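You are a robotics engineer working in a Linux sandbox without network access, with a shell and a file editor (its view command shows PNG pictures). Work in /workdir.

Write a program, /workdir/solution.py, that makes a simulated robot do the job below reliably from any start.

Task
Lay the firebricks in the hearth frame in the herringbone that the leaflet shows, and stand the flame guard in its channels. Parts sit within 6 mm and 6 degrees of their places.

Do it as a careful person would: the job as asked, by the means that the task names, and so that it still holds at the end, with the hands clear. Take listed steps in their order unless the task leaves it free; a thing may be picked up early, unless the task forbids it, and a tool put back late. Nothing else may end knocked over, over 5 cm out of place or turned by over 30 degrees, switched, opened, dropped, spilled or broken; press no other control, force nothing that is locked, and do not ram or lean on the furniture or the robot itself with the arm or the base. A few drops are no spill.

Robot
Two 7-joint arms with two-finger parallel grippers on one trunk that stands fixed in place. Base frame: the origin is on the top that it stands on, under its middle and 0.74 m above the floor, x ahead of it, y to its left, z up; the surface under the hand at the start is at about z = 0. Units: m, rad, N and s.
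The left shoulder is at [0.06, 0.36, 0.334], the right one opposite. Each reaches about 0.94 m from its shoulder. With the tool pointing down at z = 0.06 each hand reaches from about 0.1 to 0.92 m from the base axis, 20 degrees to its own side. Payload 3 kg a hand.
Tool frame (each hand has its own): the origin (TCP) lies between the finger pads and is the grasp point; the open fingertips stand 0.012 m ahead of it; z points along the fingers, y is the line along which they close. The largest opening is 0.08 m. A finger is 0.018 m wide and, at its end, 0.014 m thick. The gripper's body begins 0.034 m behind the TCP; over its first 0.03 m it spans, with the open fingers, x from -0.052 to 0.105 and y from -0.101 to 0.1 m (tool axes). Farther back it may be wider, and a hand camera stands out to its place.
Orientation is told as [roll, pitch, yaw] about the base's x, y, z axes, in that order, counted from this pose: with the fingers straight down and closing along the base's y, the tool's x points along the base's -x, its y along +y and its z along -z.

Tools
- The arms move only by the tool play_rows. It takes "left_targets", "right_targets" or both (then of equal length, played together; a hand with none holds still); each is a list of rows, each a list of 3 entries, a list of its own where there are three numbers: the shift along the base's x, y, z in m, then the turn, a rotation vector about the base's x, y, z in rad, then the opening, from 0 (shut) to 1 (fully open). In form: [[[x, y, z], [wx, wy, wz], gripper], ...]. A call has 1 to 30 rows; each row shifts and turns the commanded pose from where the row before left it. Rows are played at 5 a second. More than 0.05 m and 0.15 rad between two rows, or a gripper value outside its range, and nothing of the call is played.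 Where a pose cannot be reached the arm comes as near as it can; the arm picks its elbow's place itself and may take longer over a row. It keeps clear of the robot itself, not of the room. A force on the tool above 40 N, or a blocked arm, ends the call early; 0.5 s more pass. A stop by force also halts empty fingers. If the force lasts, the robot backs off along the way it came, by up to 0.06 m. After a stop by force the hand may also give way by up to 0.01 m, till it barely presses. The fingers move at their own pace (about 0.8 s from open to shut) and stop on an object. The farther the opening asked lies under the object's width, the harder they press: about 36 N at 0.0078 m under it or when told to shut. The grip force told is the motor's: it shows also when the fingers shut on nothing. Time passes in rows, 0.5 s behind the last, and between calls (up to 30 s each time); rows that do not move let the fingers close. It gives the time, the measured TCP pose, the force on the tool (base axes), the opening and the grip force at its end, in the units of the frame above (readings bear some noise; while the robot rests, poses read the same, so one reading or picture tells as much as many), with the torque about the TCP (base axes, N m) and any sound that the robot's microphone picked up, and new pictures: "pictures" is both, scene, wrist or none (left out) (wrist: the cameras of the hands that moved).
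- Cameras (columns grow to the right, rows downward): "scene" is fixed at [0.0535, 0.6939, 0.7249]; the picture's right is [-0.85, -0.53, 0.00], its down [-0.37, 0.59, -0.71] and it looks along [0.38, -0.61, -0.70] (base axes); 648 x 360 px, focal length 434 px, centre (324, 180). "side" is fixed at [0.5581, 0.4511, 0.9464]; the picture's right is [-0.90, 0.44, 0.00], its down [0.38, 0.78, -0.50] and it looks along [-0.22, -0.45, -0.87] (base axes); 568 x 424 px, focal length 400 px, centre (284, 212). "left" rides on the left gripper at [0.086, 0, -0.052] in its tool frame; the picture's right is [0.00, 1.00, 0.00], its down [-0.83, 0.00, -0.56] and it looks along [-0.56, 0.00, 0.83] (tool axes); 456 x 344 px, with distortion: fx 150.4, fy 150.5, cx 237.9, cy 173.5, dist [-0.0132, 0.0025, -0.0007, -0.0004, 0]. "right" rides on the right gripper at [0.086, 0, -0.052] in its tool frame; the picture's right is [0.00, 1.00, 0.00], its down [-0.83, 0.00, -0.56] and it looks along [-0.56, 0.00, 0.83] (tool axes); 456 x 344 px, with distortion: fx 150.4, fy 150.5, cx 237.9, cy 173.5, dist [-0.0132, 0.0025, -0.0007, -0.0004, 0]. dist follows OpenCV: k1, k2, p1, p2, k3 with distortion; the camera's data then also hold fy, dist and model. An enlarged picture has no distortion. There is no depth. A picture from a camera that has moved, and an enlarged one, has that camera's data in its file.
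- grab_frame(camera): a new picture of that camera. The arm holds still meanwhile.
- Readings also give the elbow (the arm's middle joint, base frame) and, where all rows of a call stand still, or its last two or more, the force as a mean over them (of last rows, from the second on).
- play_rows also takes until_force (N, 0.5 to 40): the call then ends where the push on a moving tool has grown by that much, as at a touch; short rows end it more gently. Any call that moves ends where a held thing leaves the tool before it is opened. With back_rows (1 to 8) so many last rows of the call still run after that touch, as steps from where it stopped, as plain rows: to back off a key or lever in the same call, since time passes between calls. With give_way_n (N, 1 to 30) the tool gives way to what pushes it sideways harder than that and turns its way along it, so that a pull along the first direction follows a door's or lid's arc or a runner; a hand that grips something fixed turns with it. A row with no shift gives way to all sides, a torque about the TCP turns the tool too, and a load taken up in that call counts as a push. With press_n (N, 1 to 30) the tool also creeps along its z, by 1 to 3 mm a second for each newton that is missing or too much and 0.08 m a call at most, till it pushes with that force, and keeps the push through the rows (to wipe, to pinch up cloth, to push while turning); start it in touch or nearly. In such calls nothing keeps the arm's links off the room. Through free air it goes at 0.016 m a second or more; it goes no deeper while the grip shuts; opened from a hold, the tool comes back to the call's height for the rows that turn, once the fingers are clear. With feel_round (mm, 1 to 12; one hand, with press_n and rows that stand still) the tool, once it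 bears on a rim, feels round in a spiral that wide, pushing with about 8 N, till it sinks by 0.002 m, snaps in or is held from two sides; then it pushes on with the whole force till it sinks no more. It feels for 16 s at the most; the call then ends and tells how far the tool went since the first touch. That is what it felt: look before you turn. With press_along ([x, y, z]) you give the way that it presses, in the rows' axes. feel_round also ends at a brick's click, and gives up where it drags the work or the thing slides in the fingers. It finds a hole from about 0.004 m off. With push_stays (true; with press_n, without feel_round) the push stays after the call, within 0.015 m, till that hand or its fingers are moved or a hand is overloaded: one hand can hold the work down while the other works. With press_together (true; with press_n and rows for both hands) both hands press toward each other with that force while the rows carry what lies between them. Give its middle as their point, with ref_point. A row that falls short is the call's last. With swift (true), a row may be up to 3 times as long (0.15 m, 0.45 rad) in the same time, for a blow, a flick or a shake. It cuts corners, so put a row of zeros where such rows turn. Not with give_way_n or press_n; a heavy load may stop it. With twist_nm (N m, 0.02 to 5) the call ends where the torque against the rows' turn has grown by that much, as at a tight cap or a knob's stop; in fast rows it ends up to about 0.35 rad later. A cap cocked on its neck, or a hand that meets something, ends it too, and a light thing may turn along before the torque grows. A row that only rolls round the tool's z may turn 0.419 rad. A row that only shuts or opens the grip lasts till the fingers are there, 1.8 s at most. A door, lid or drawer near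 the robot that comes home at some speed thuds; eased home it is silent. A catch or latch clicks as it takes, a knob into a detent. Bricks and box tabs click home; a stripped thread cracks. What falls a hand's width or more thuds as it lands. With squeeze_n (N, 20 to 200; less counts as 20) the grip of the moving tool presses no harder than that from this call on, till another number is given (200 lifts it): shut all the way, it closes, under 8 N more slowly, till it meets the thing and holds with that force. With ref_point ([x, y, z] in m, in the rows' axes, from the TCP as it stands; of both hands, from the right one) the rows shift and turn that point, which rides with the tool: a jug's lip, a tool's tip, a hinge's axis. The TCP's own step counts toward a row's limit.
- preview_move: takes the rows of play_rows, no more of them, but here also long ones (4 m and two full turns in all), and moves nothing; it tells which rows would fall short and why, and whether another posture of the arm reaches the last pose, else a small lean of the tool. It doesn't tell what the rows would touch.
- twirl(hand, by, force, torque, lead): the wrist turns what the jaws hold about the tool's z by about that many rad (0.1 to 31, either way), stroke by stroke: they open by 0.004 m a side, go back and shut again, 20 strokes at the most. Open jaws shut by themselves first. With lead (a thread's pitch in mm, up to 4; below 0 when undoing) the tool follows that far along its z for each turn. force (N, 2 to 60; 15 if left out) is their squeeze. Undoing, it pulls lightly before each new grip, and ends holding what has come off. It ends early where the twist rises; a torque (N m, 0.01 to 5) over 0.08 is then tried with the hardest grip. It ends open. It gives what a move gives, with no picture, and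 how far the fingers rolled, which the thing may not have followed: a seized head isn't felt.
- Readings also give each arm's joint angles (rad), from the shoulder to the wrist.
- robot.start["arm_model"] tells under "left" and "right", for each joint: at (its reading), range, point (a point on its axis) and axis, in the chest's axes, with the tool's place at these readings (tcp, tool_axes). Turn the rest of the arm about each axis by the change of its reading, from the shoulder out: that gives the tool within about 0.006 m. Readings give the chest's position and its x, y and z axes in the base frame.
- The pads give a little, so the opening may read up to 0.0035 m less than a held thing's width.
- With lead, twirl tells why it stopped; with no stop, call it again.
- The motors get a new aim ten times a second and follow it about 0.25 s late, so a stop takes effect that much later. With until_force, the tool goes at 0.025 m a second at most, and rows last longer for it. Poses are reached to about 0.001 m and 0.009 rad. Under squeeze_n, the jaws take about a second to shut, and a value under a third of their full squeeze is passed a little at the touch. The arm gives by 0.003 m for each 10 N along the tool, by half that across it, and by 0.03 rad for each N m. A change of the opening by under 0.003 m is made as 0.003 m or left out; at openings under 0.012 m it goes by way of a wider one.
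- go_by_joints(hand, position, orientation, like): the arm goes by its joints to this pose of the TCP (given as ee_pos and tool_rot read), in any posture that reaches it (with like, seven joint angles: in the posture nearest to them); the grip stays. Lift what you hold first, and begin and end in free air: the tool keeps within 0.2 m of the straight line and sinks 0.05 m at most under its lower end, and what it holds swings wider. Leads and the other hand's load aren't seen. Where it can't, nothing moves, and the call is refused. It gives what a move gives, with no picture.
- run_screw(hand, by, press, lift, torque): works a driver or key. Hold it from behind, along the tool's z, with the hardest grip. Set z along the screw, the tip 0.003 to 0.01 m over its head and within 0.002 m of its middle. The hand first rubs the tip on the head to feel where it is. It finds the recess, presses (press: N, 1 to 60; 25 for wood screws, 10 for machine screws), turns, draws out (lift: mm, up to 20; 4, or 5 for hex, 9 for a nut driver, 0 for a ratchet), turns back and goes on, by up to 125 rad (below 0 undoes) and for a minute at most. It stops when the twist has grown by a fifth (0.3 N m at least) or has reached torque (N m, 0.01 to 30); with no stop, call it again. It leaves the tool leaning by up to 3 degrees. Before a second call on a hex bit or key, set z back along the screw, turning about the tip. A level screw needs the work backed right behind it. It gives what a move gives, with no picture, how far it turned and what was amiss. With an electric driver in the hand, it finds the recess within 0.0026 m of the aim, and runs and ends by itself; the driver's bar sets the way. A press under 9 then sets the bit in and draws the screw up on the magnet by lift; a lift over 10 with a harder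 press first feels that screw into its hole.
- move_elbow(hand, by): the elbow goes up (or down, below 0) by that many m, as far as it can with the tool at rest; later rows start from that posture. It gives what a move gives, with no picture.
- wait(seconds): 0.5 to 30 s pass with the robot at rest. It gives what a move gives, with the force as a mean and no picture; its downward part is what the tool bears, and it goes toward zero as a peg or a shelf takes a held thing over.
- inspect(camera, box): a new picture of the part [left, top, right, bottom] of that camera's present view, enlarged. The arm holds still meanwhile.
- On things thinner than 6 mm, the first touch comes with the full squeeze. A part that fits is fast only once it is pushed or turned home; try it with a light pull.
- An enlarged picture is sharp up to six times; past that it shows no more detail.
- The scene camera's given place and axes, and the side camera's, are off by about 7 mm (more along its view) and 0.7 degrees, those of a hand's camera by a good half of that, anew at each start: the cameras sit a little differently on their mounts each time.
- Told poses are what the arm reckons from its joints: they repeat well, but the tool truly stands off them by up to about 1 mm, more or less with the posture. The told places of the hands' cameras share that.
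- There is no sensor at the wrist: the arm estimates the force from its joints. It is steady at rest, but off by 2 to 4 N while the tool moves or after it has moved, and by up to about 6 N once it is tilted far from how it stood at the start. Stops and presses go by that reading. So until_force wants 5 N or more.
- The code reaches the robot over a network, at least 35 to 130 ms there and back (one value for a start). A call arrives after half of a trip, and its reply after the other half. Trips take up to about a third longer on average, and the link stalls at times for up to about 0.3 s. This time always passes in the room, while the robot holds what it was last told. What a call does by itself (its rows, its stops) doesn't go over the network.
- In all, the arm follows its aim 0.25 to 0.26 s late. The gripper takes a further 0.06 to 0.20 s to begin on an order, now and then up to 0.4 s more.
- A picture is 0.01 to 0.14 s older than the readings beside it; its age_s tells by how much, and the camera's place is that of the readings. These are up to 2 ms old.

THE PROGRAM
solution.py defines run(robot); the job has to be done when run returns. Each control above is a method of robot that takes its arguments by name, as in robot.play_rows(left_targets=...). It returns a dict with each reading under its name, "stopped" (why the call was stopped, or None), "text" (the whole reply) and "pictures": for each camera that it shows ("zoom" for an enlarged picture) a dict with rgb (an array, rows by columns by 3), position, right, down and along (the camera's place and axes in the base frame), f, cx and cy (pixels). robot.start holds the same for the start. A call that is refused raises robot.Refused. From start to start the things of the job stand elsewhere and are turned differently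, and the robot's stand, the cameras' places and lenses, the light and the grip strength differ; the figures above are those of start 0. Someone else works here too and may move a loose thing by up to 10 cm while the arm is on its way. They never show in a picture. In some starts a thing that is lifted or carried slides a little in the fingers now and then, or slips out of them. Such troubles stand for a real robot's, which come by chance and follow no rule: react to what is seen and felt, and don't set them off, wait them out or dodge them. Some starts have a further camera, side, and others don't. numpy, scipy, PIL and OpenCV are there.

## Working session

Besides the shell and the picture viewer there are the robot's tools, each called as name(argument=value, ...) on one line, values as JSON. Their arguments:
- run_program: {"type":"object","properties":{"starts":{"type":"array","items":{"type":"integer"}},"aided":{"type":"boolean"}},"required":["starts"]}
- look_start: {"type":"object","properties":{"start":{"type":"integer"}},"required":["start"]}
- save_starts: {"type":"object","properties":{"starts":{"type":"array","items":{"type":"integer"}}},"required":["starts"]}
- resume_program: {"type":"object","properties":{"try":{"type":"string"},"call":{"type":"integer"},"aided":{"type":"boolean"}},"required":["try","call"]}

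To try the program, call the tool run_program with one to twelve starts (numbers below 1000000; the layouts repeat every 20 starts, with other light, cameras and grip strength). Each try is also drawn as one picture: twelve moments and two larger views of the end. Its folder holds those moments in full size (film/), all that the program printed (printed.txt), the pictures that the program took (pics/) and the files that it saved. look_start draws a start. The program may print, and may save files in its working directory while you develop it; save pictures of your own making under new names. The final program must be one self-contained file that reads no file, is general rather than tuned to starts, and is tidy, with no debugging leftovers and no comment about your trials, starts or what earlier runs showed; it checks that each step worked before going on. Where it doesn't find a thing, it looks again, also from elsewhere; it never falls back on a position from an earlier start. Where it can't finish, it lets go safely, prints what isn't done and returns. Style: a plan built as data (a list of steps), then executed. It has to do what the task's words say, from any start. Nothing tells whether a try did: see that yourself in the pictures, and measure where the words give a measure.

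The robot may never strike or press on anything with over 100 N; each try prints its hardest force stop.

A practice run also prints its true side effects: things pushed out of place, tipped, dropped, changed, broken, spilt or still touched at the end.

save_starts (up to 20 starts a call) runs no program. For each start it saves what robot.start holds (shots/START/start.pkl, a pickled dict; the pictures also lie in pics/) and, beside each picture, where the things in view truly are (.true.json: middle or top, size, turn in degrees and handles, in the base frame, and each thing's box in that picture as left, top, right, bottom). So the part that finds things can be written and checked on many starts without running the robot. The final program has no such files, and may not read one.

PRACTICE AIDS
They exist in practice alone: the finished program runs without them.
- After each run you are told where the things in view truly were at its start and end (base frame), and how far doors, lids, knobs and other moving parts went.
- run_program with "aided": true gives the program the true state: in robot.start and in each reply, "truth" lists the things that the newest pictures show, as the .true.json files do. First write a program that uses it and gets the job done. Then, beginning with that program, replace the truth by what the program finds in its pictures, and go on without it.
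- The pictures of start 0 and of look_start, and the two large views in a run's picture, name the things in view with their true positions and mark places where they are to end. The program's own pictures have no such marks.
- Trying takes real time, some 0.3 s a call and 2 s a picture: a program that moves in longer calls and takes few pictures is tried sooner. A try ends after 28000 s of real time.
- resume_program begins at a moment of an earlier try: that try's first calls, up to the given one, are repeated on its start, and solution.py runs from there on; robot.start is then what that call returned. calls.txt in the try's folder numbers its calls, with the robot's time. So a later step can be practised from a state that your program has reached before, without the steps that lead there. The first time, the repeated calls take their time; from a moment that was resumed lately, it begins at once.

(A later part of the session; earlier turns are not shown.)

```bash
cd /workdir && cat src/i_bricks.py
```

```text
# ---------------------------------------------------------------------------------- laying bricks

GRIP_GAP, RELEASE_GAP = 0.061, 0.056        # openings on the way to a brick, and to let it go
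RIM_GAP = 0.02                              # the opening round the frame's rim
HOVER = 0.035                               # height over a grip from which the hand looks
LOOK_HEIGHT, SLIDE_HEIGHT = 0.028, 0.016    # heights of a brick over its seat: above the others, and between them but above the rim
JOINT = 0.0007                              # the gap aimed at between bricks
IN_FINGERS = np.array([0.004, 0.001, 0.003, 0.012, 0.08, 0.012])


@dataclass
class Grip:
    """How to take a brick: `turn` makes the fingers close along its y, `tool` is the tool's pose in that frame, `gap` the opening.

    The hand comes down `aside` of the middle. An `upright` grip takes no notice of the brick's tilt.
    """
    cost: float
    brick: Body
    turn: np.ndarray
    tool: np.ndarray
    aside: float = 0.0
    gap: float = GRIP_GAP
    upright: bool = False

    @property
    def pose(self):
        return (levelled(self.brick.pose) if self.upright else self.brick.pose) @ self.turn @ pose((0, self.aside, 0)) @ self.tool


def tool_on_brick(along, depth, pitch=0.0, skew=0.0):
    return flat_pose(along, 0, HALF_HEIGHT - depth, skew) @ pose(turn=(0, pitch, 0)) @ pose((0, 0, FINGERTIP)) @ FINGERS_DOWN


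def grips_of(brick):
    """The grips with which a brick can be laid."""
    spare = brick.half[0] - 0.0125 - 0.007 * (brick.cells - 1)
    for turn, depth, along, pitch, aside in itertools.product(
            half_turns(brick), (0.008, 0.0055), np.linspace(-spare, spare, 2 * brick.cells + 1), (0, 0.2, -0.2, 0.4, -0.4), (0, 0.003, -0.003)):
        cost = 300 * (0.008 - depth) + 20 * abs(along) + 2 * abs(pitch) + 100 * abs(aside) + 2 * tilt_of(brick.pose)
        yield Grip(cost, brick, turn, tool_on_brick(along, depth, pitch), aside)


def rough_grips_of(brick):
    """Grips that only serve to move a brick: they may be skewed against it."""
    for turn, along, pitch, skew in itertools.product(
            half_turns(brick), np.array([0, -0.013, 0.013, -0.026, 0.026]) * (brick.cells - 1), (0, 0.3, -0.3, 0.55, 0.8), (0, -0.2, 0.2, -0.35, 0.35, -0.5, 0.5)):
        gap = min(2 * brick.half[1] / np.cos(skew) + 0.018 * np.tan(abs(skew)) + 0.013, MAX_OPENING)
        yield Grip(5 * abs(skew) + 30 * abs(along) + 2 * abs(pitch), brick, turn, tool_on_brick(along, 0.013, pitch, skew), gap=gap, upright=True)


class Layer:
    """Takes loose bricks and lays them in the frame."""

    def __init__(self, survey):
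        self.survey, self.scene, self.hands = survey, survey.scene, (survey.left, survey.right)
        self.tried = []                     # tool poses at which taking a brick has been tried

    def lay(self, place):
        bricks = [brick for brick in self.scene.loose if brick.cells == place.cells]
        if not bricks:
            raise Trouble("no brick of that kind is to be seen")
        choice = self.choose([grip for brick in bricks for grip in grips_of(brick)], place)
        if not choice:
            self.free_one(bricks)
        elif self.take(*choice):
            hand = choice[0]
            self.check_hold(hand, hand.views(hand.load.boxes.corners()))
            self.bring(hand, place)

    def free_one(self, bricks):
        """Moves one of the bricks, or else one that lies in their way, to a free spot."""
        neighbours = [other for other in self.scene.loose if other not in bricks and other.boxes.gap_to(boxes_of(bricks)) < 0.03]
        for group in (bricks, neighbours):
            choice = self.choose([grip for brick in group for grip in (*grips_of(brick), *rough_grips_of(brick))])
            if choice:
                if self.take(*choice):
                    self.put_aside(choice[0])
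                return
        raise Trouble("no brick of that kind can be taken")

    # ---- choosing

    def room_for(self, grip):
        return hand_boxes(grip.gap).at(grip.pose).gap_to(self.scene.obstacles(grip.brick))

    def drop_for(self, seated, brick):
        """How far above the tool pose `seated` the brick has to be let go for the hand to touch nothing; None if too far."""
        hand, things = hand_boxes(RELEASE_GAP), self.scene.obstacles(brick)
        return next((drop for drop in np.arange(0.0005, 0.0136, 0.0005) if hand.at(raised(seated, drop)).gap_to(things) > 0.0013), None)

    def ways_in(self, place, brick, tool):
        """The turns with which a brick, held with the tool at that pose in its frame, can be let into the place: (turn, goal, then)."""
        ways = []
        for turn in half_turns(brick):
            seated = self.scene.frame.pose @ place.pose @ turn @ tool
            drop = self.drop_for(seated, brick)
            if drop is not None:
                ways.append((turn, raised(seated, LOOK_HEIGHT), [raised(seated, drop)]))
        return ways

    def choose(self, grips, place=None, limit=np.inf):
        """The hand and the grip with which a brick is most easily taken and, if a place is given, laid there."""
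        best, lowest, placing = None, np.inf, {}
        for grip in sorted(grips, key=lambda grip: grip.cost):
            if grip.cost >= lowest:
                break
            room, tool = self.room_for(grip), grip.pose
            cost = grip.cost + 400 * max(0.0, 0.005 - room) + sum(distance(tool, old) < 0.008 and angle(tool, old) < 0.12 for old in self.tried)
            for hand in self.hands:
                if room < 0.0015 or cost >= lowest:
                    break
                key = hand.side, grip.tool.tobytes()
                if place and key not in placing:
                    placing[key] = min((hand.effort(*way[1:]) for way in self.ways_in(place, grip.brick, grip.tool)), default=np.inf)
                effort = hand.effort(raised(tool, HOVER), [tool])
                total = cost + placing.get(key, 0.0) + effort + 0.3 * hand.parked
                if total < lowest and effort < limit:
                    best, lowest = (hand, grip), total
        return best

    # ---- taking

    def take(self, hand, grip):
        """Takes the brick up. Tells whether it did, which it does not if a close look shows too little room for this grip."""
        scene, brick = self.scene, grip.brick
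        self.tried.append(grip.pose)
        hand.other.park()
        hand.gap = grip.gap
        hand.travel([(raised(grip.pose, HOVER), [grip.pose])])
        views = hand.views(brick.boxes.grown(0.015).corners())
        near = [other for other in scene.loose if other.boxes.gap_to(brick.boxes) < 0.03]
        fit_edges(views, {other: LOOSE / (1 if other is brick else 3) for other in near}, scene.hiders(*near), 0.005)
        if not is_brick(views, brick, scene.hiders(brick)):
            raise Trouble("the brick is not where it was")
        tool = grip.pose
        above = shifted(tool, 0.018 * (UP if grip.upright else brick.pose[:3, 2]))
        if self.room_for(grip) < 0.0005 or not hand.allowed([above, tool]):
            return False
        hand.move(above, 0.01)
        hand.feel_to(tool)
        hand.shut()
        if not 0.044 < hand.opening < grip.gap - 0.008:
            raise Trouble("the fingers have not closed on the brick")
        brick.pose = brick.pose @ grip.turn
        hand.load, hand.held = brick, inverse(grip.tool)
        hand.move(raised(hand.pose, HOVER), 0.01)
        return True

    def check_hold(self, hand, views):
        """Measures how the brick sits in the fingers."""
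        brick = hand.load
        hiders = self.scene.hiders(brick)
        for shifts, turns in (([(0, 0)], [0]), (itertools.product((-0.01, 0, 0.01), (0, 0.004)), (-0.3, -0.15, 0, 0.15, 0.3))):
            guesses = [Body(brick.shape, hand.pose @ pose((x, 0, z), (0, turn, 0)) @ hand.held, "clay")
                       for (x, z), turn in itertools.product(shifts, turns)]
            best = best_fit(views, guesses, IN_FINGERS, hiders, 0.004)
            if best.match > 0.85:
                break
        if not is_brick(views, best, hiders):
            raise Trouble("the brick is not in the fingers as it should be")
        brick.pose = best.pose
        hand.hold(brick)

    # ---- laying

    def aim(self, place):
        """Where the brick is to lie in the frame, given how its neighbours lie, and the way in which it is free to stand off."""
        into_frame = inverse(self.scene.frame.pose)
        spot, free = np.array(place.pose), np.zeros(3)
        for axis in (0, 1):
            limits = {}
            for sign in (-1, 1):
                faces = [(sign * brick.boxes.at(into_frame).corners()[:, axis]).min()
                         for other, brick in self.scene.laid.items() if place.borders(other, axis, sign)]
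                free[axis] += sign * (not faces)
                if abs(sign * place.centre[axis] + place.half[axis] - INSIDE[axis]) < 0.002:
                    faces.append(INSIDE[axis])
                if faces:
                    limits[sign] = sign * (min(faces) - (place.half[axis] - 0.0005) - JOINT)
            if len(limits) == 2:
                spot[axis, 3] = np.mean(list(limits.values()))
            elif axis == 1 and limits:
                spot[axis, 3], = limits.values()
            else:
                spot[axis, 3] = np.clip(spot[axis, 3], limits.get(-1, -1), limits.get(1, 1))
        return self.scene.frame.pose @ spot, self.scene.frame.pose[:3, :3] @ free

    def bring(self, hand, place):
        scene, brick = self.scene, hand.load
        ways = self.ways_in(place, brick, inverse(hand.held))
        turn = ways[hand.travel([way[1:] for way in ways])][0]
        for _ in range(5):
            views = hand.views(brick.boxes.grown(0.02).corners())
            self.check_hold(hand, views)
            self.survey.follow_hearth(views)
            spot, free = self.aim(place)
            seated = spot @ turn @ inverse(hand.held)
            drop = self.drop_for(seated, brick)
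            if drop is None:
                raise Trouble("the hand has no room at the place")
            above = shifted(seated, 0.0035 * free + LOOK_HEIGHT * UP)
            if distance(hand.pose, above) > 0.007 or angle(hand.pose, above) > 0.03:
                hand.move(above, 0.01)
                continue
            try:
                self.let_in(hand, above, seated, drop)
                break
            except Trouble:
                if not hand.load:
                    raise
                hand.move(raised(hand.pose, above[2, 3] - hand.pose[2, 3]), 0.005)
        else:
            raise Trouble("the brick does not go into its place")
        hand.open(RELEASE_GAP)
        brick.pose = spot @ turn
        hand.move(raised(hand.pose, HOVER), 0.01)
        views = hand.views(brick.boxes.grown(0.02).corners())
        self.survey.follow_hearth(views)
        if not self.survey.is_seated(views, place, brick):
            raise Trouble("the brick does not lie flat at its place")
        scene.loose.remove(brick)
        scene.laid[place] = brick

    @staticmethod
    def let_in(hand, above, seated, drop):
        """Lowers the brick beside its neighbours, slides it up to them and lowers it as far as the fingers can go."""
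        hand.settle(above)
        hand.feel_to(raised(above, SLIDE_HEIGHT - LOOK_HEIGHT))
        hand.feel_to(raised(seated, SLIDE_HEIGHT))
        hand.settle(raised(seated, SLIDE_HEIGHT))
        hand.feel_to(raised(seated, drop))

    def put_aside(self, hand):
        """Sets the brick in the hand down on a free spot near the middle of the hand's board."""
        brick, tool, middle = hand.load, inverse(hand.held), self.survey.board_middle(hand)
        things = self.scene.things(brick) + self.scene.leaflet.boxes
        spots = [flat_pose(*(middle + (x, y, HALF_HEIGHT)), yaw) for x in np.arange(-0.09, 0.16, 0.03) for y in np.arange(-0.3, 0.31, 0.03)
                 for yaw in np.arange(4) * np.pi / 2]
        for spot in sorted(spots, key=lambda spot: np.linalg.norm(spot[:3, 3] - middle) + 0.02 * angle(spot, brick.pose)):
            above, low = raised(spot @ tool, HOVER), raised(spot @ tool, -BOARD_TOP - 0.002)
            if (brick.shape.at(spot).gap_to(things) > 0.03 and hand_boxes(MAX_OPENING).at(low).gap_to(things) > 0.01
                    and hand.effort(above, [low]) < 1.5):
                hand.travel([(above, [low])])
                hand.set_down()
                self.survey.parts_known = False
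                return
        raise Trouble("there is no free spot for the brick")

    # ---- making room

    def lack_of_room(self):
        """By how much the frame has to come toward the robot for the hand to be clear of the leaflet at all open places."""
        frame, leaflet = self.scene.frame.pose, LEAFLET.at(self.scene.leaflet.pose)
        tools = [[frame @ place.pose @ turn @ tool_on_brick(0, 0.008) for turn in half_turns(new_brick(place.cells, np.eye(4)))]
                 for place in self.survey.places if place not in self.scene.laid] + [[frame @ GUARD_IN_FRAME @ GUARD_GRIP]]
        return next((pull for pull in np.arange(0, 0.04, 0.005) if all(any(
            HAND_BODY.at(shifted(tool, (-pull, 0, 0))).gap_to(leaflet) > 0.002 for tool in ways) for ways in tools)), 0.04)

    def pull_frame(self):
        """Pinches the frame's near rim and draws it away from the leaflet."""
        scene, pull = self.scene, (-self.lack_of_room() - 0.004, 0, 0)
        rims = [scene.frame.pose @ flat_pose(0, 0, 0, k * np.pi / 2) @ pose((0, INSIDE[1 - k % 2] + 0.002, BOARD_TOP + 0.001)) for k in range(4)]
        rim = min(rims, key=lambda rim: rim[0, 3])
        tools = [rim @ flat_pose(along, 0, FINGERTIP, yaw) @ FINGERS_DOWN for along in (0, -0.05, 0.05) for yaw in (0, np.pi)]
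        ways = [(raised(tool, 0.05), [tool, shifted(tool, pull)]) for tool in tools
                if hand_boxes(RIM_GAP).at(tool).gap_to(scene.obstacles(scene.frame)) > 0][:2]
        hand = min(self.hands, key=lambda hand: min((hand.effort(*way) for way in ways), default=np.inf))
        hand.other.park()
        hand.gap = RIM_GAP
        _, (tool, pulled) = ways[hand.travel(ways)]
        hand.feel_to(tool)
        hand.shut()
        if not 0.001 < hand.opening < 0.008:
            raise Trouble("the fingers have not closed on the frame's rim")
        hand.feel_to(pulled, 25)
        hand.open(RIM_GAP)
        hand.move(raised(hand.pose, 0.05), 0.01)
        for body in (scene.frame, *scene.laid.values()):
            body.pose = shifted(body.pose, pull)
        self.survey.frame_known = False
```

```bash
cd /workdir && cat src/j_guard.py src/k_run.py; cat hooks.py devtail.py build.py st.py
```

```text
# ---------------------------------------------------------------------------------- standing the guard

GUARD_GAP = 0.024                           # the opening round the guard
GUARD_GRIP = pose((0, 0, 0.007 + FINGERTIP)) @ FINGERS_DOWN     # the tool's pose in the guard's frame
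LOW_CORNER = pose(GUARD.halves[0] * (1, 0, -1))
SLANT = 0.05                                # with which the guard goes into the first channel
GUARD_LIFT = 0.05


class Fitter:
    """Takes the flame guard and stands it in the frame's channels."""

    def __init__(self, survey):
        self.survey, self.scene, self.hands = survey, survey.scene, (survey.left, survey.right)

    def stand(self):
        hand = min(self.hands, key=lambda hand: sum(min(hand.effort(*way) for way in self.ways_to(at, GUARD_GRIP)) for at in (
            self.scene.guard.pose, self.scene.frame.pose @ GUARD_IN_FRAME)))
        self.take(hand)
        self.bring(hand)

    def ways_to(self, at, tool):
        """For both ways round, a pose above that of the tool with the guard at `at`, and the way down."""
        return [(raised(at @ turn @ tool, GUARD_LIFT), [at @ turn @ tool]) for turn in half_turns(self.scene.guard)]

    def take(self, hand):
        guard = self.scene.guard
        self.survey.measure_guard(hand)
        hand.gap = GUARD_GAP
        guard.pose = levelled(guard.pose)
        ways = self.ways_to(guard.pose, GUARD_GRIP)
        above, (grip,) = ways[hand.travel(ways)]
        hand.settle(raised(grip, 0.028))
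        hand.feel_to(grip)
        hand.settle(grip)
        hand.shut()
        if not 0.0015 < hand.opening < 0.005:
            raise Trouble("the fingers have not closed on the guard")
        hand.load, hand.held = guard, inverse(GUARD_GRIP)
        hand.feel_to(above, 20)

    def bring(self, hand):
        def find_channels():
            self.survey.follow_hearth(hand.views(self.scene.frame.boxes.corners()))
            return self.scene.frame.pose @ GUARD_IN_FRAME

        self.insert(hand, self.scene.frame.pose @ GUARD_IN_FRAME, find_channels, (0, -0.04, 2 * HALF_HEIGHT))
        if not self.survey.guard_stands(hand):
            raise Trouble("the guard does not stand in its channels")

    def put_back(self, hand):
        seat = self.scene.holders.pose @ GUARD_IN_POSTS
        self.insert(hand, seat, lambda: seat, (0, np.copysign(0.025, -seat[0, 1]), 0))

    def insert(self, hand, seat, look_again, ledge):
        """Stands the guard between two posts. `ledge` is where, from its seat, the guard finds a level surface."""
        guard = hand.load
        turns = half_turns(guard)
        turn = turns[hand.travel(self.ways_to(seat, inverse(hand.held)))]
        for attempt in range(4):
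            seat = look_again()
            self.square(hand, seat @ pose(ledge) @ turn)
            try:
                self.let_in(hand, seat @ turn, turns[attempt % 2])
                break
            except Trouble:
                if not hand.load:
                    raise
                hand.feel_to(raised(seat @ turn @ inverse(hand.held), GUARD_LIFT), 25)
        else:
            raise Trouble("the guard does not go between the posts")
        hand.open(GUARD_GAP)
        guard.pose = seat @ turn
        hand.move(raised(hand.pose, GUARD_LIFT), 0.01)

    @staticmethod
    def square(hand, rest):
        """Presses the guard's lower edge on a level surface. That levels it in the fingers and tells how far it sticks out."""
        tool = rest @ inverse(hand.held)
        above = raised(tool, hand.pose[2, 3] - tool[2, 3])
        hand.move(above)
        hand.settle(raised(tool, 0.018))
        if not hand.touch(raised(tool, -0.006), 14):
            raise Trouble("the guard is not in the fingers as it should be")
        hand.held = inverse(raised(tool, hand.pose[2, 3] - tool[2, 3])) @ rest
        hand.move(above, 0.01)

    @staticmethod
    def let_in(hand, seat, end):
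        """Dips one corner into its channel, slides it up to the channel's end and then lowers the other one."""
        def tool(short, height, slant):
            return seat @ end @ LOW_CORNER @ pose((-short, 0, height), (0, slant, 0)) @ inverse(end @ LOW_CORNER) @ inverse(hand.held)

        dipped = POST_HEIGHT - 0.008
        hand.move(tool(0.005, POST_HEIGHT + 0.016, SLANT), 0.01)
        hand.settle(tool(0.005, POST_HEIGHT + 0.005, SLANT))
        hand.feel_to(tool(0.005, dipped, SLANT), 7)
        hand.touch(tool(-0.005, dipped, SLANT), 7, 0.0005)
        short = (inverse(seat @ end)[:3, :3] @ (tool(0, dipped, SLANT) - hand.pose)[:3, 3])[0] + 0.0008
        hand.settle(tool(short, dipped, SLANT))
        hand.feel_to(tool(short, dipped - 0.002, 0), 10)
        hand.touch(tool(short, -0.001, 0), 14)
        if hand.pose[2, 3] > tool(short, 0.007, 0)[2, 3]:
            raise Trouble("the guard sticks")


# ---------------------------------------------------------------------------------- the plan

TRIES = 6


@dataclass
class Step:
    name: str
    done: Callable[[], bool]
    action: Callable[[], None]
    failures: int = 0


class Job:
    """The hands, what is known of the scene, and the workers that act on it."""

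    def __init__(self, robot):
        self.scene, readings = Scene(), dict(robot.start)
        self.hands = left, right = [Hand(robot, side, readings, self.scene) for side in HANDS]
        left.other, right.other = right, left
        self.survey = Survey(self.scene, left, right)
        self.layer, self.fitter = Layer(self.survey), Fitter(self.survey)

    def is_laid(self, number):
        return number < len(self.survey.places) and self.survey.places[number] in self.scene.laid

    def lay(self, number):
        self.layer.lay(self.survey.places[number])

    def has_room(self):
        return self.survey.parts_known and not self.layer.lack_of_room()

    def recover(self):
        """Frees the hands after a step went wrong; everything is then looked for anew."""
        self.survey.frame_known = self.survey.parts_known = False
        for hand in self.hands:
            if hand.load:
                with suppress(Trouble):
                    hand.feel_to(raised(hand.pose, max(0.0, 0.04 - hand.load.boxes.corners()[:, 2].min())), 25)
                    self.fitter.put_back(hand) if hand.load is self.scene.guard else self.layer.put_aside(hand)
            with suppress(Trouble):
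                if hand.load:
                    hand.set_down()
                elif hand.gap == 0:
                    hand.open(min(hand.opening + 0.008, MAX_OPENING))
                if hand.pose[2, 3] < 0.09:
                    hand.move(raised(hand.pose, 0.04), 0.01)

    def withdraw(self):
        for hand in self.hands:
            hand.park()


def make_plan(job):
    survey = job.survey
    return [
        Step("read the leaflet", lambda: bool(survey.places), survey.read_leaflet),
        Step("find the frame", lambda: survey.frame_known, survey.find_frame),
        *[Step(f"calibrate the {hand.side} camera", lambda hand=hand: hand.calibrated, partial(survey.calibrate, hand)) for hand in job.hands],
        Step("find the parts", lambda: survey.parts_known, survey.find_parts),
        Step("make room for the hand", job.has_room, job.layer.pull_frame),
        *[Step(f"lay brick {n + 1}", partial(job.is_laid, n), partial(job.lay, n)) for n in range(sum(BRICKS.values()))],
        Step("stand the guard", lambda: job.scene.guard_stands, job.fitter.stand),
        Step("check the hearth", lambda: survey.checked, survey.check_hearth),
        Step("withdraw the hands", lambda: all(hand.parked for hand in job.hands), job.withdraw),
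    ]


def run(robot):
    job = Job(robot)
    plan = make_plan(job)
    for _ in range(TRIES * len(plan)):
        step = next((step for step in plan if not step.done()), None)
        if not step or step.failures == TRIES:
            break
        try:
            step.action()
        except Trouble as trouble:
            print(f"{step.name}: {trouble}")
            job.recover()
        step.failures = 0 if step.done() else step.failures + 1
    with suppress(Trouble):
        job.withdraw()
    undone = [step.name for step in plan if not step.done()]
    print("Not done: " + ", ".join(undone) if undone else "The hearth is finished.")
_hook(Survey, 'read_leaflet', lambda r, s: _b(s.scene.leaflet))
_hook(Survey, 'find_frame', lambda r, s: _b(s.scene.frame))
_hook(Survey, 'calibrate', lambda r, s, h: f"{h.side} {h.mount.pose[:3,3]*1000} {turn_between(np.eye(4),h.mount.pose)*1000} {_b(s.scene.frame)} leaflet {_fmt(s.scene.leaflet.pose)} {s.scene.leaflet.match:.2f}")
_hook(Survey, 'find_parts', lambda r, s: f"laid {len(s.scene.laid)} loose {len(s.scene.loose)} wall {s.scene.wall:.3f} guard {s.scene.guard and _b(s.scene.guard)}\n" + '\n'.join('      ' + _fmt(b.pose) + f" {b.cells} m{b.match:.2f}" for b in s.scene.loose))
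_hook(Survey, 'follow_hearth', lambda r, s, v: _b(s.scene.frame))
_hook(Survey, 'is_seated', lambda r, s, v, p, b: f"{r} off{_fmt(inverse(s.scene.frame.pose @ p.pose) @ b.pose)} {_b(b)}")
_hook(Layer, 'bring')
_hook(Layer, 'lay', before=lambda s, p: f"==== {p}")
_hook(Layer, 'choose', lambda r, s, *a, **k: r and f"{r[0].side} cost {r[1].cost:.2f} room {s.room_for(r[1])*1000:.1f} brick {_fmt(r[1].brick.pose @ r[1].turn)} tool {_fmt(r[1].tool)} aside {r[1].aside}")
_hook(Layer, 'take', lambda r, s, h, g: f"{r} opening {h.opening} q{h.joints}")
_hook(Layer, 'check_hold', lambda r, s, h, v: f"tool-in-brick {_fmt(inverse(h.held))} {_b(h.load)}")
_hook(Layer, 'aim', lambda r, s, p: f"{(inverse(s.scene.frame.pose) @ r[0])[:2,3]*1000 - p.centre*1000} free {r[1]}")
_hook(Layer, 'let_in', lambda r, h, a, se, d: f"drop {d*1000:.1f} miss {(h.pose[:3,3]-raised(se,d)[:3,3])*1000} {turn_between(se,h.pose)*1000} F{h.readings[h.side+'_wrist_force']}")
_hook(Layer, 'put_aside', lambda r, s, h: _fmt(h.pose))
_hook(Hand, 'swing', lambda r, h, q: f"{r} {h.side} -> {q} off {np.abs(h.joints-q).max():.3f}")
_hook(Survey, 'measure_guard', lambda r, s, h: f"{_b(s.scene.guard)} holders {s.scene.holders.match:.2f}")
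_hook(Survey, 'guard_stands', lambda r, s, h: f"{r} off {_fmt(inverse(s.scene.frame.pose @ GUARD_IN_FRAME) @ s.scene.guard.pose)} {_b(s.scene.guard)}")
_hook(Fitter, 'take', lambda r, s, h: f"{h.side} {h.opening} {_b(s.scene.guard)} q{h.joints}")
_hook(Fitter, 'square', lambda r, h, rest: f"{_fmt(inverse(h.held))} {_b(h.load)}")
_hook(Fitter, 'let_in', lambda r, h, seat, end: f"{_fmt(inverse(seat) @ h.load.pose)} {_b(h.load)}")
_hook(Hand, 'touch', lambda r, h, *a: f"{r} short {(h.pose[:3,3]-a[0][:3,3])*1000} F{h.readings[h.side+'_wrist_force']} {h.load and _b(h.load)}")
_hook(Layer, 'pull_frame', lambda r, s: _b(s.scene.frame), before=lambda s: s.lack_of_room())
_hook(Layer, 'free_one', before=lambda s, b: '')
_hook(Fitter, 'put_back', lambda r, s, h: _b(s.scene.guard))


# ==== development wrapper (not part of the final program)
import pickle as _pk, time as _tm, traceback as _tb, functools as _ft
np.set_printoptions(precision=1, suppress=True, linewidth=200)
_D = dict(log=[], truth={}, out=None, job=None, depth=0)
def P(*a):
    print(f"[{len(_D['log'])}]", *a, file=_D['out'], flush=True)
def _slim(r):
    r = dict(r)
    r['pictures'] = {k: {a: b for a, b in p.items() if a != 'rgb'} for k, p in r.get('pictures', {}).items()}
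    return r
class _Rec:
    def __init__(s, robot):
        s.r, s.Refused, s.start = robot, robot.Refused, robot.start
    def __getattr__(s, name):
        def call(**k):
            try: r = getattr(s.r, name)(**k)
            except s.Refused as e:
                _D['log'].append((name, k, str(e))); P('REFUSED', name, e); raise
            _D['log'].append((name, k, _slim(r)))
            if r.get('truth'): _D['truth'] = r['truth']
            if r.get('stopped'): P('STOP', name, r['stopped'])
            t = [l for l in r['text'].split('\n') if l.strip() and not l.startswith(('left_', 'right_', 'clock', 'chest'))]
            if name in ('play_rows', 'go_by_joints') and any(w in r['text'] for w in ('short', 'sound', 'thud', 'click')): P('TEXT', ' '.join(t)[:300])
            return r
        return call
def _fmt(a):
    return f"({a[0,3]*1000:.1f},{a[1,3]*1000:.1f},{a[2,3]*1000:.1f} y{np.degrees(yaw_of(a)):.1f} t{np.degrees(tilt_of(a)):.1f})"
def _err(b):
    T = [t for t in _D['truth'] or [] if 'firebrick' in t['name'] and 'leaflet' not in t['name']] if b.finish == 'clay' else [t for t in _D['truth'] or [] if t['name'] == ('flame guard' if b.shape is GUARD else 'hearth frame')]
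    if not T: return ''
    p = apply(b.pose, (0, 0.009, 0.015)) if b.shape is FRAME else b.position
    t = min(T, key=lambda t: np.linalg.norm(p - t['centre']))
    return f"err{(p - t['centre'])*1000} {wrap(np.degrees(yaw_of(b.pose)) - t['yaw'], 90):.1f}/{np.degrees(tilt_of(b.pose)) - t['tilt']:.1f}"
def _hook(cls, name, after=None, before=None):
    f = getattr(cls, name)
    @_ft.wraps(f)
    def g(*a, **k):
        t = _tm.time()
        if before: P(name, before(*a, **k))
        try: r = f(*a, **k)
        except Trouble as e:
            P(name, 'TROUBLE', e); raise
        if after: P(name, after(r, *a, **k), f"{_tm.time()-t:.0f}s")
        return r
    setattr(cls, name, staticmethod(g) if isinstance(cls.__dict__[name], staticmethod) else g)
def _b(b): return f"{b.cells if b.finish=='clay' else ''}{_fmt(b.pose)} m{b.match:.2f}/{b.seen} {_err(b)}"
exec(_HOOKS)
_run = run
def run(robot):
    _D['out'] = _D['out'] or open('out.txt', 'w'); _D['truth'] = robot.start.get('truth')
    try: _run(_Rec(robot))
    except Exception:
        P(_tb.format_exc()); print('CRASH', _tb.format_exc()[-300:])
    finally:
        if not _D.get('replay'): _pk.dump((robot.start, _D['log']), open('log.pkl', 'wb'))
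import glob,sys
src=''.join(open(f).read() for f in sorted(glob.glob('/workdir/src/*.py')))
PROBE=[a for a in sys.argv[1:] if a.endswith('.py')]
def dev(): return src+'\n_HOOKS = '+repr(open('/workdir/hooks.py').read()+''.join(open(p).read() for p in PROBE))+'\n'+open('/workdir/devtail.py').read()
if __name__=='__main__':
    s=src if 'final' in sys.argv else dev(); compile(s,'s','exec'); open('/workdir/solution.py','w').write(s); print(len(s.split('\n')),'lines')
"""Summary of runs: python st.py 015"""
import sys,glob,re,pickle
for d in sorted(glob.glob(f'runs/{sys.argv[1]}_start*'),key=lambda d:int(d.split('start')[1])):
    L=open(d+'/out.txt').read().split('\n'); print('==',d,L[-2][:8])
    last=None
    for l in L:
        if any(w in l for w in ('TROUBLE','REFUSED','TEXT','Traceback','Error','free_one','pull_frame','take False','swing False','is_seated False','put_')) or ('STOP' in l and 'as much as was asked' not in l):
            key=l.split('TROUBLE')[-1] if 'TROUBLE' in l else l
            if key!=last: print('  ',l[:int(sys.argv[2]) if len(sys.argv)>2 else 170])
            last=key
```

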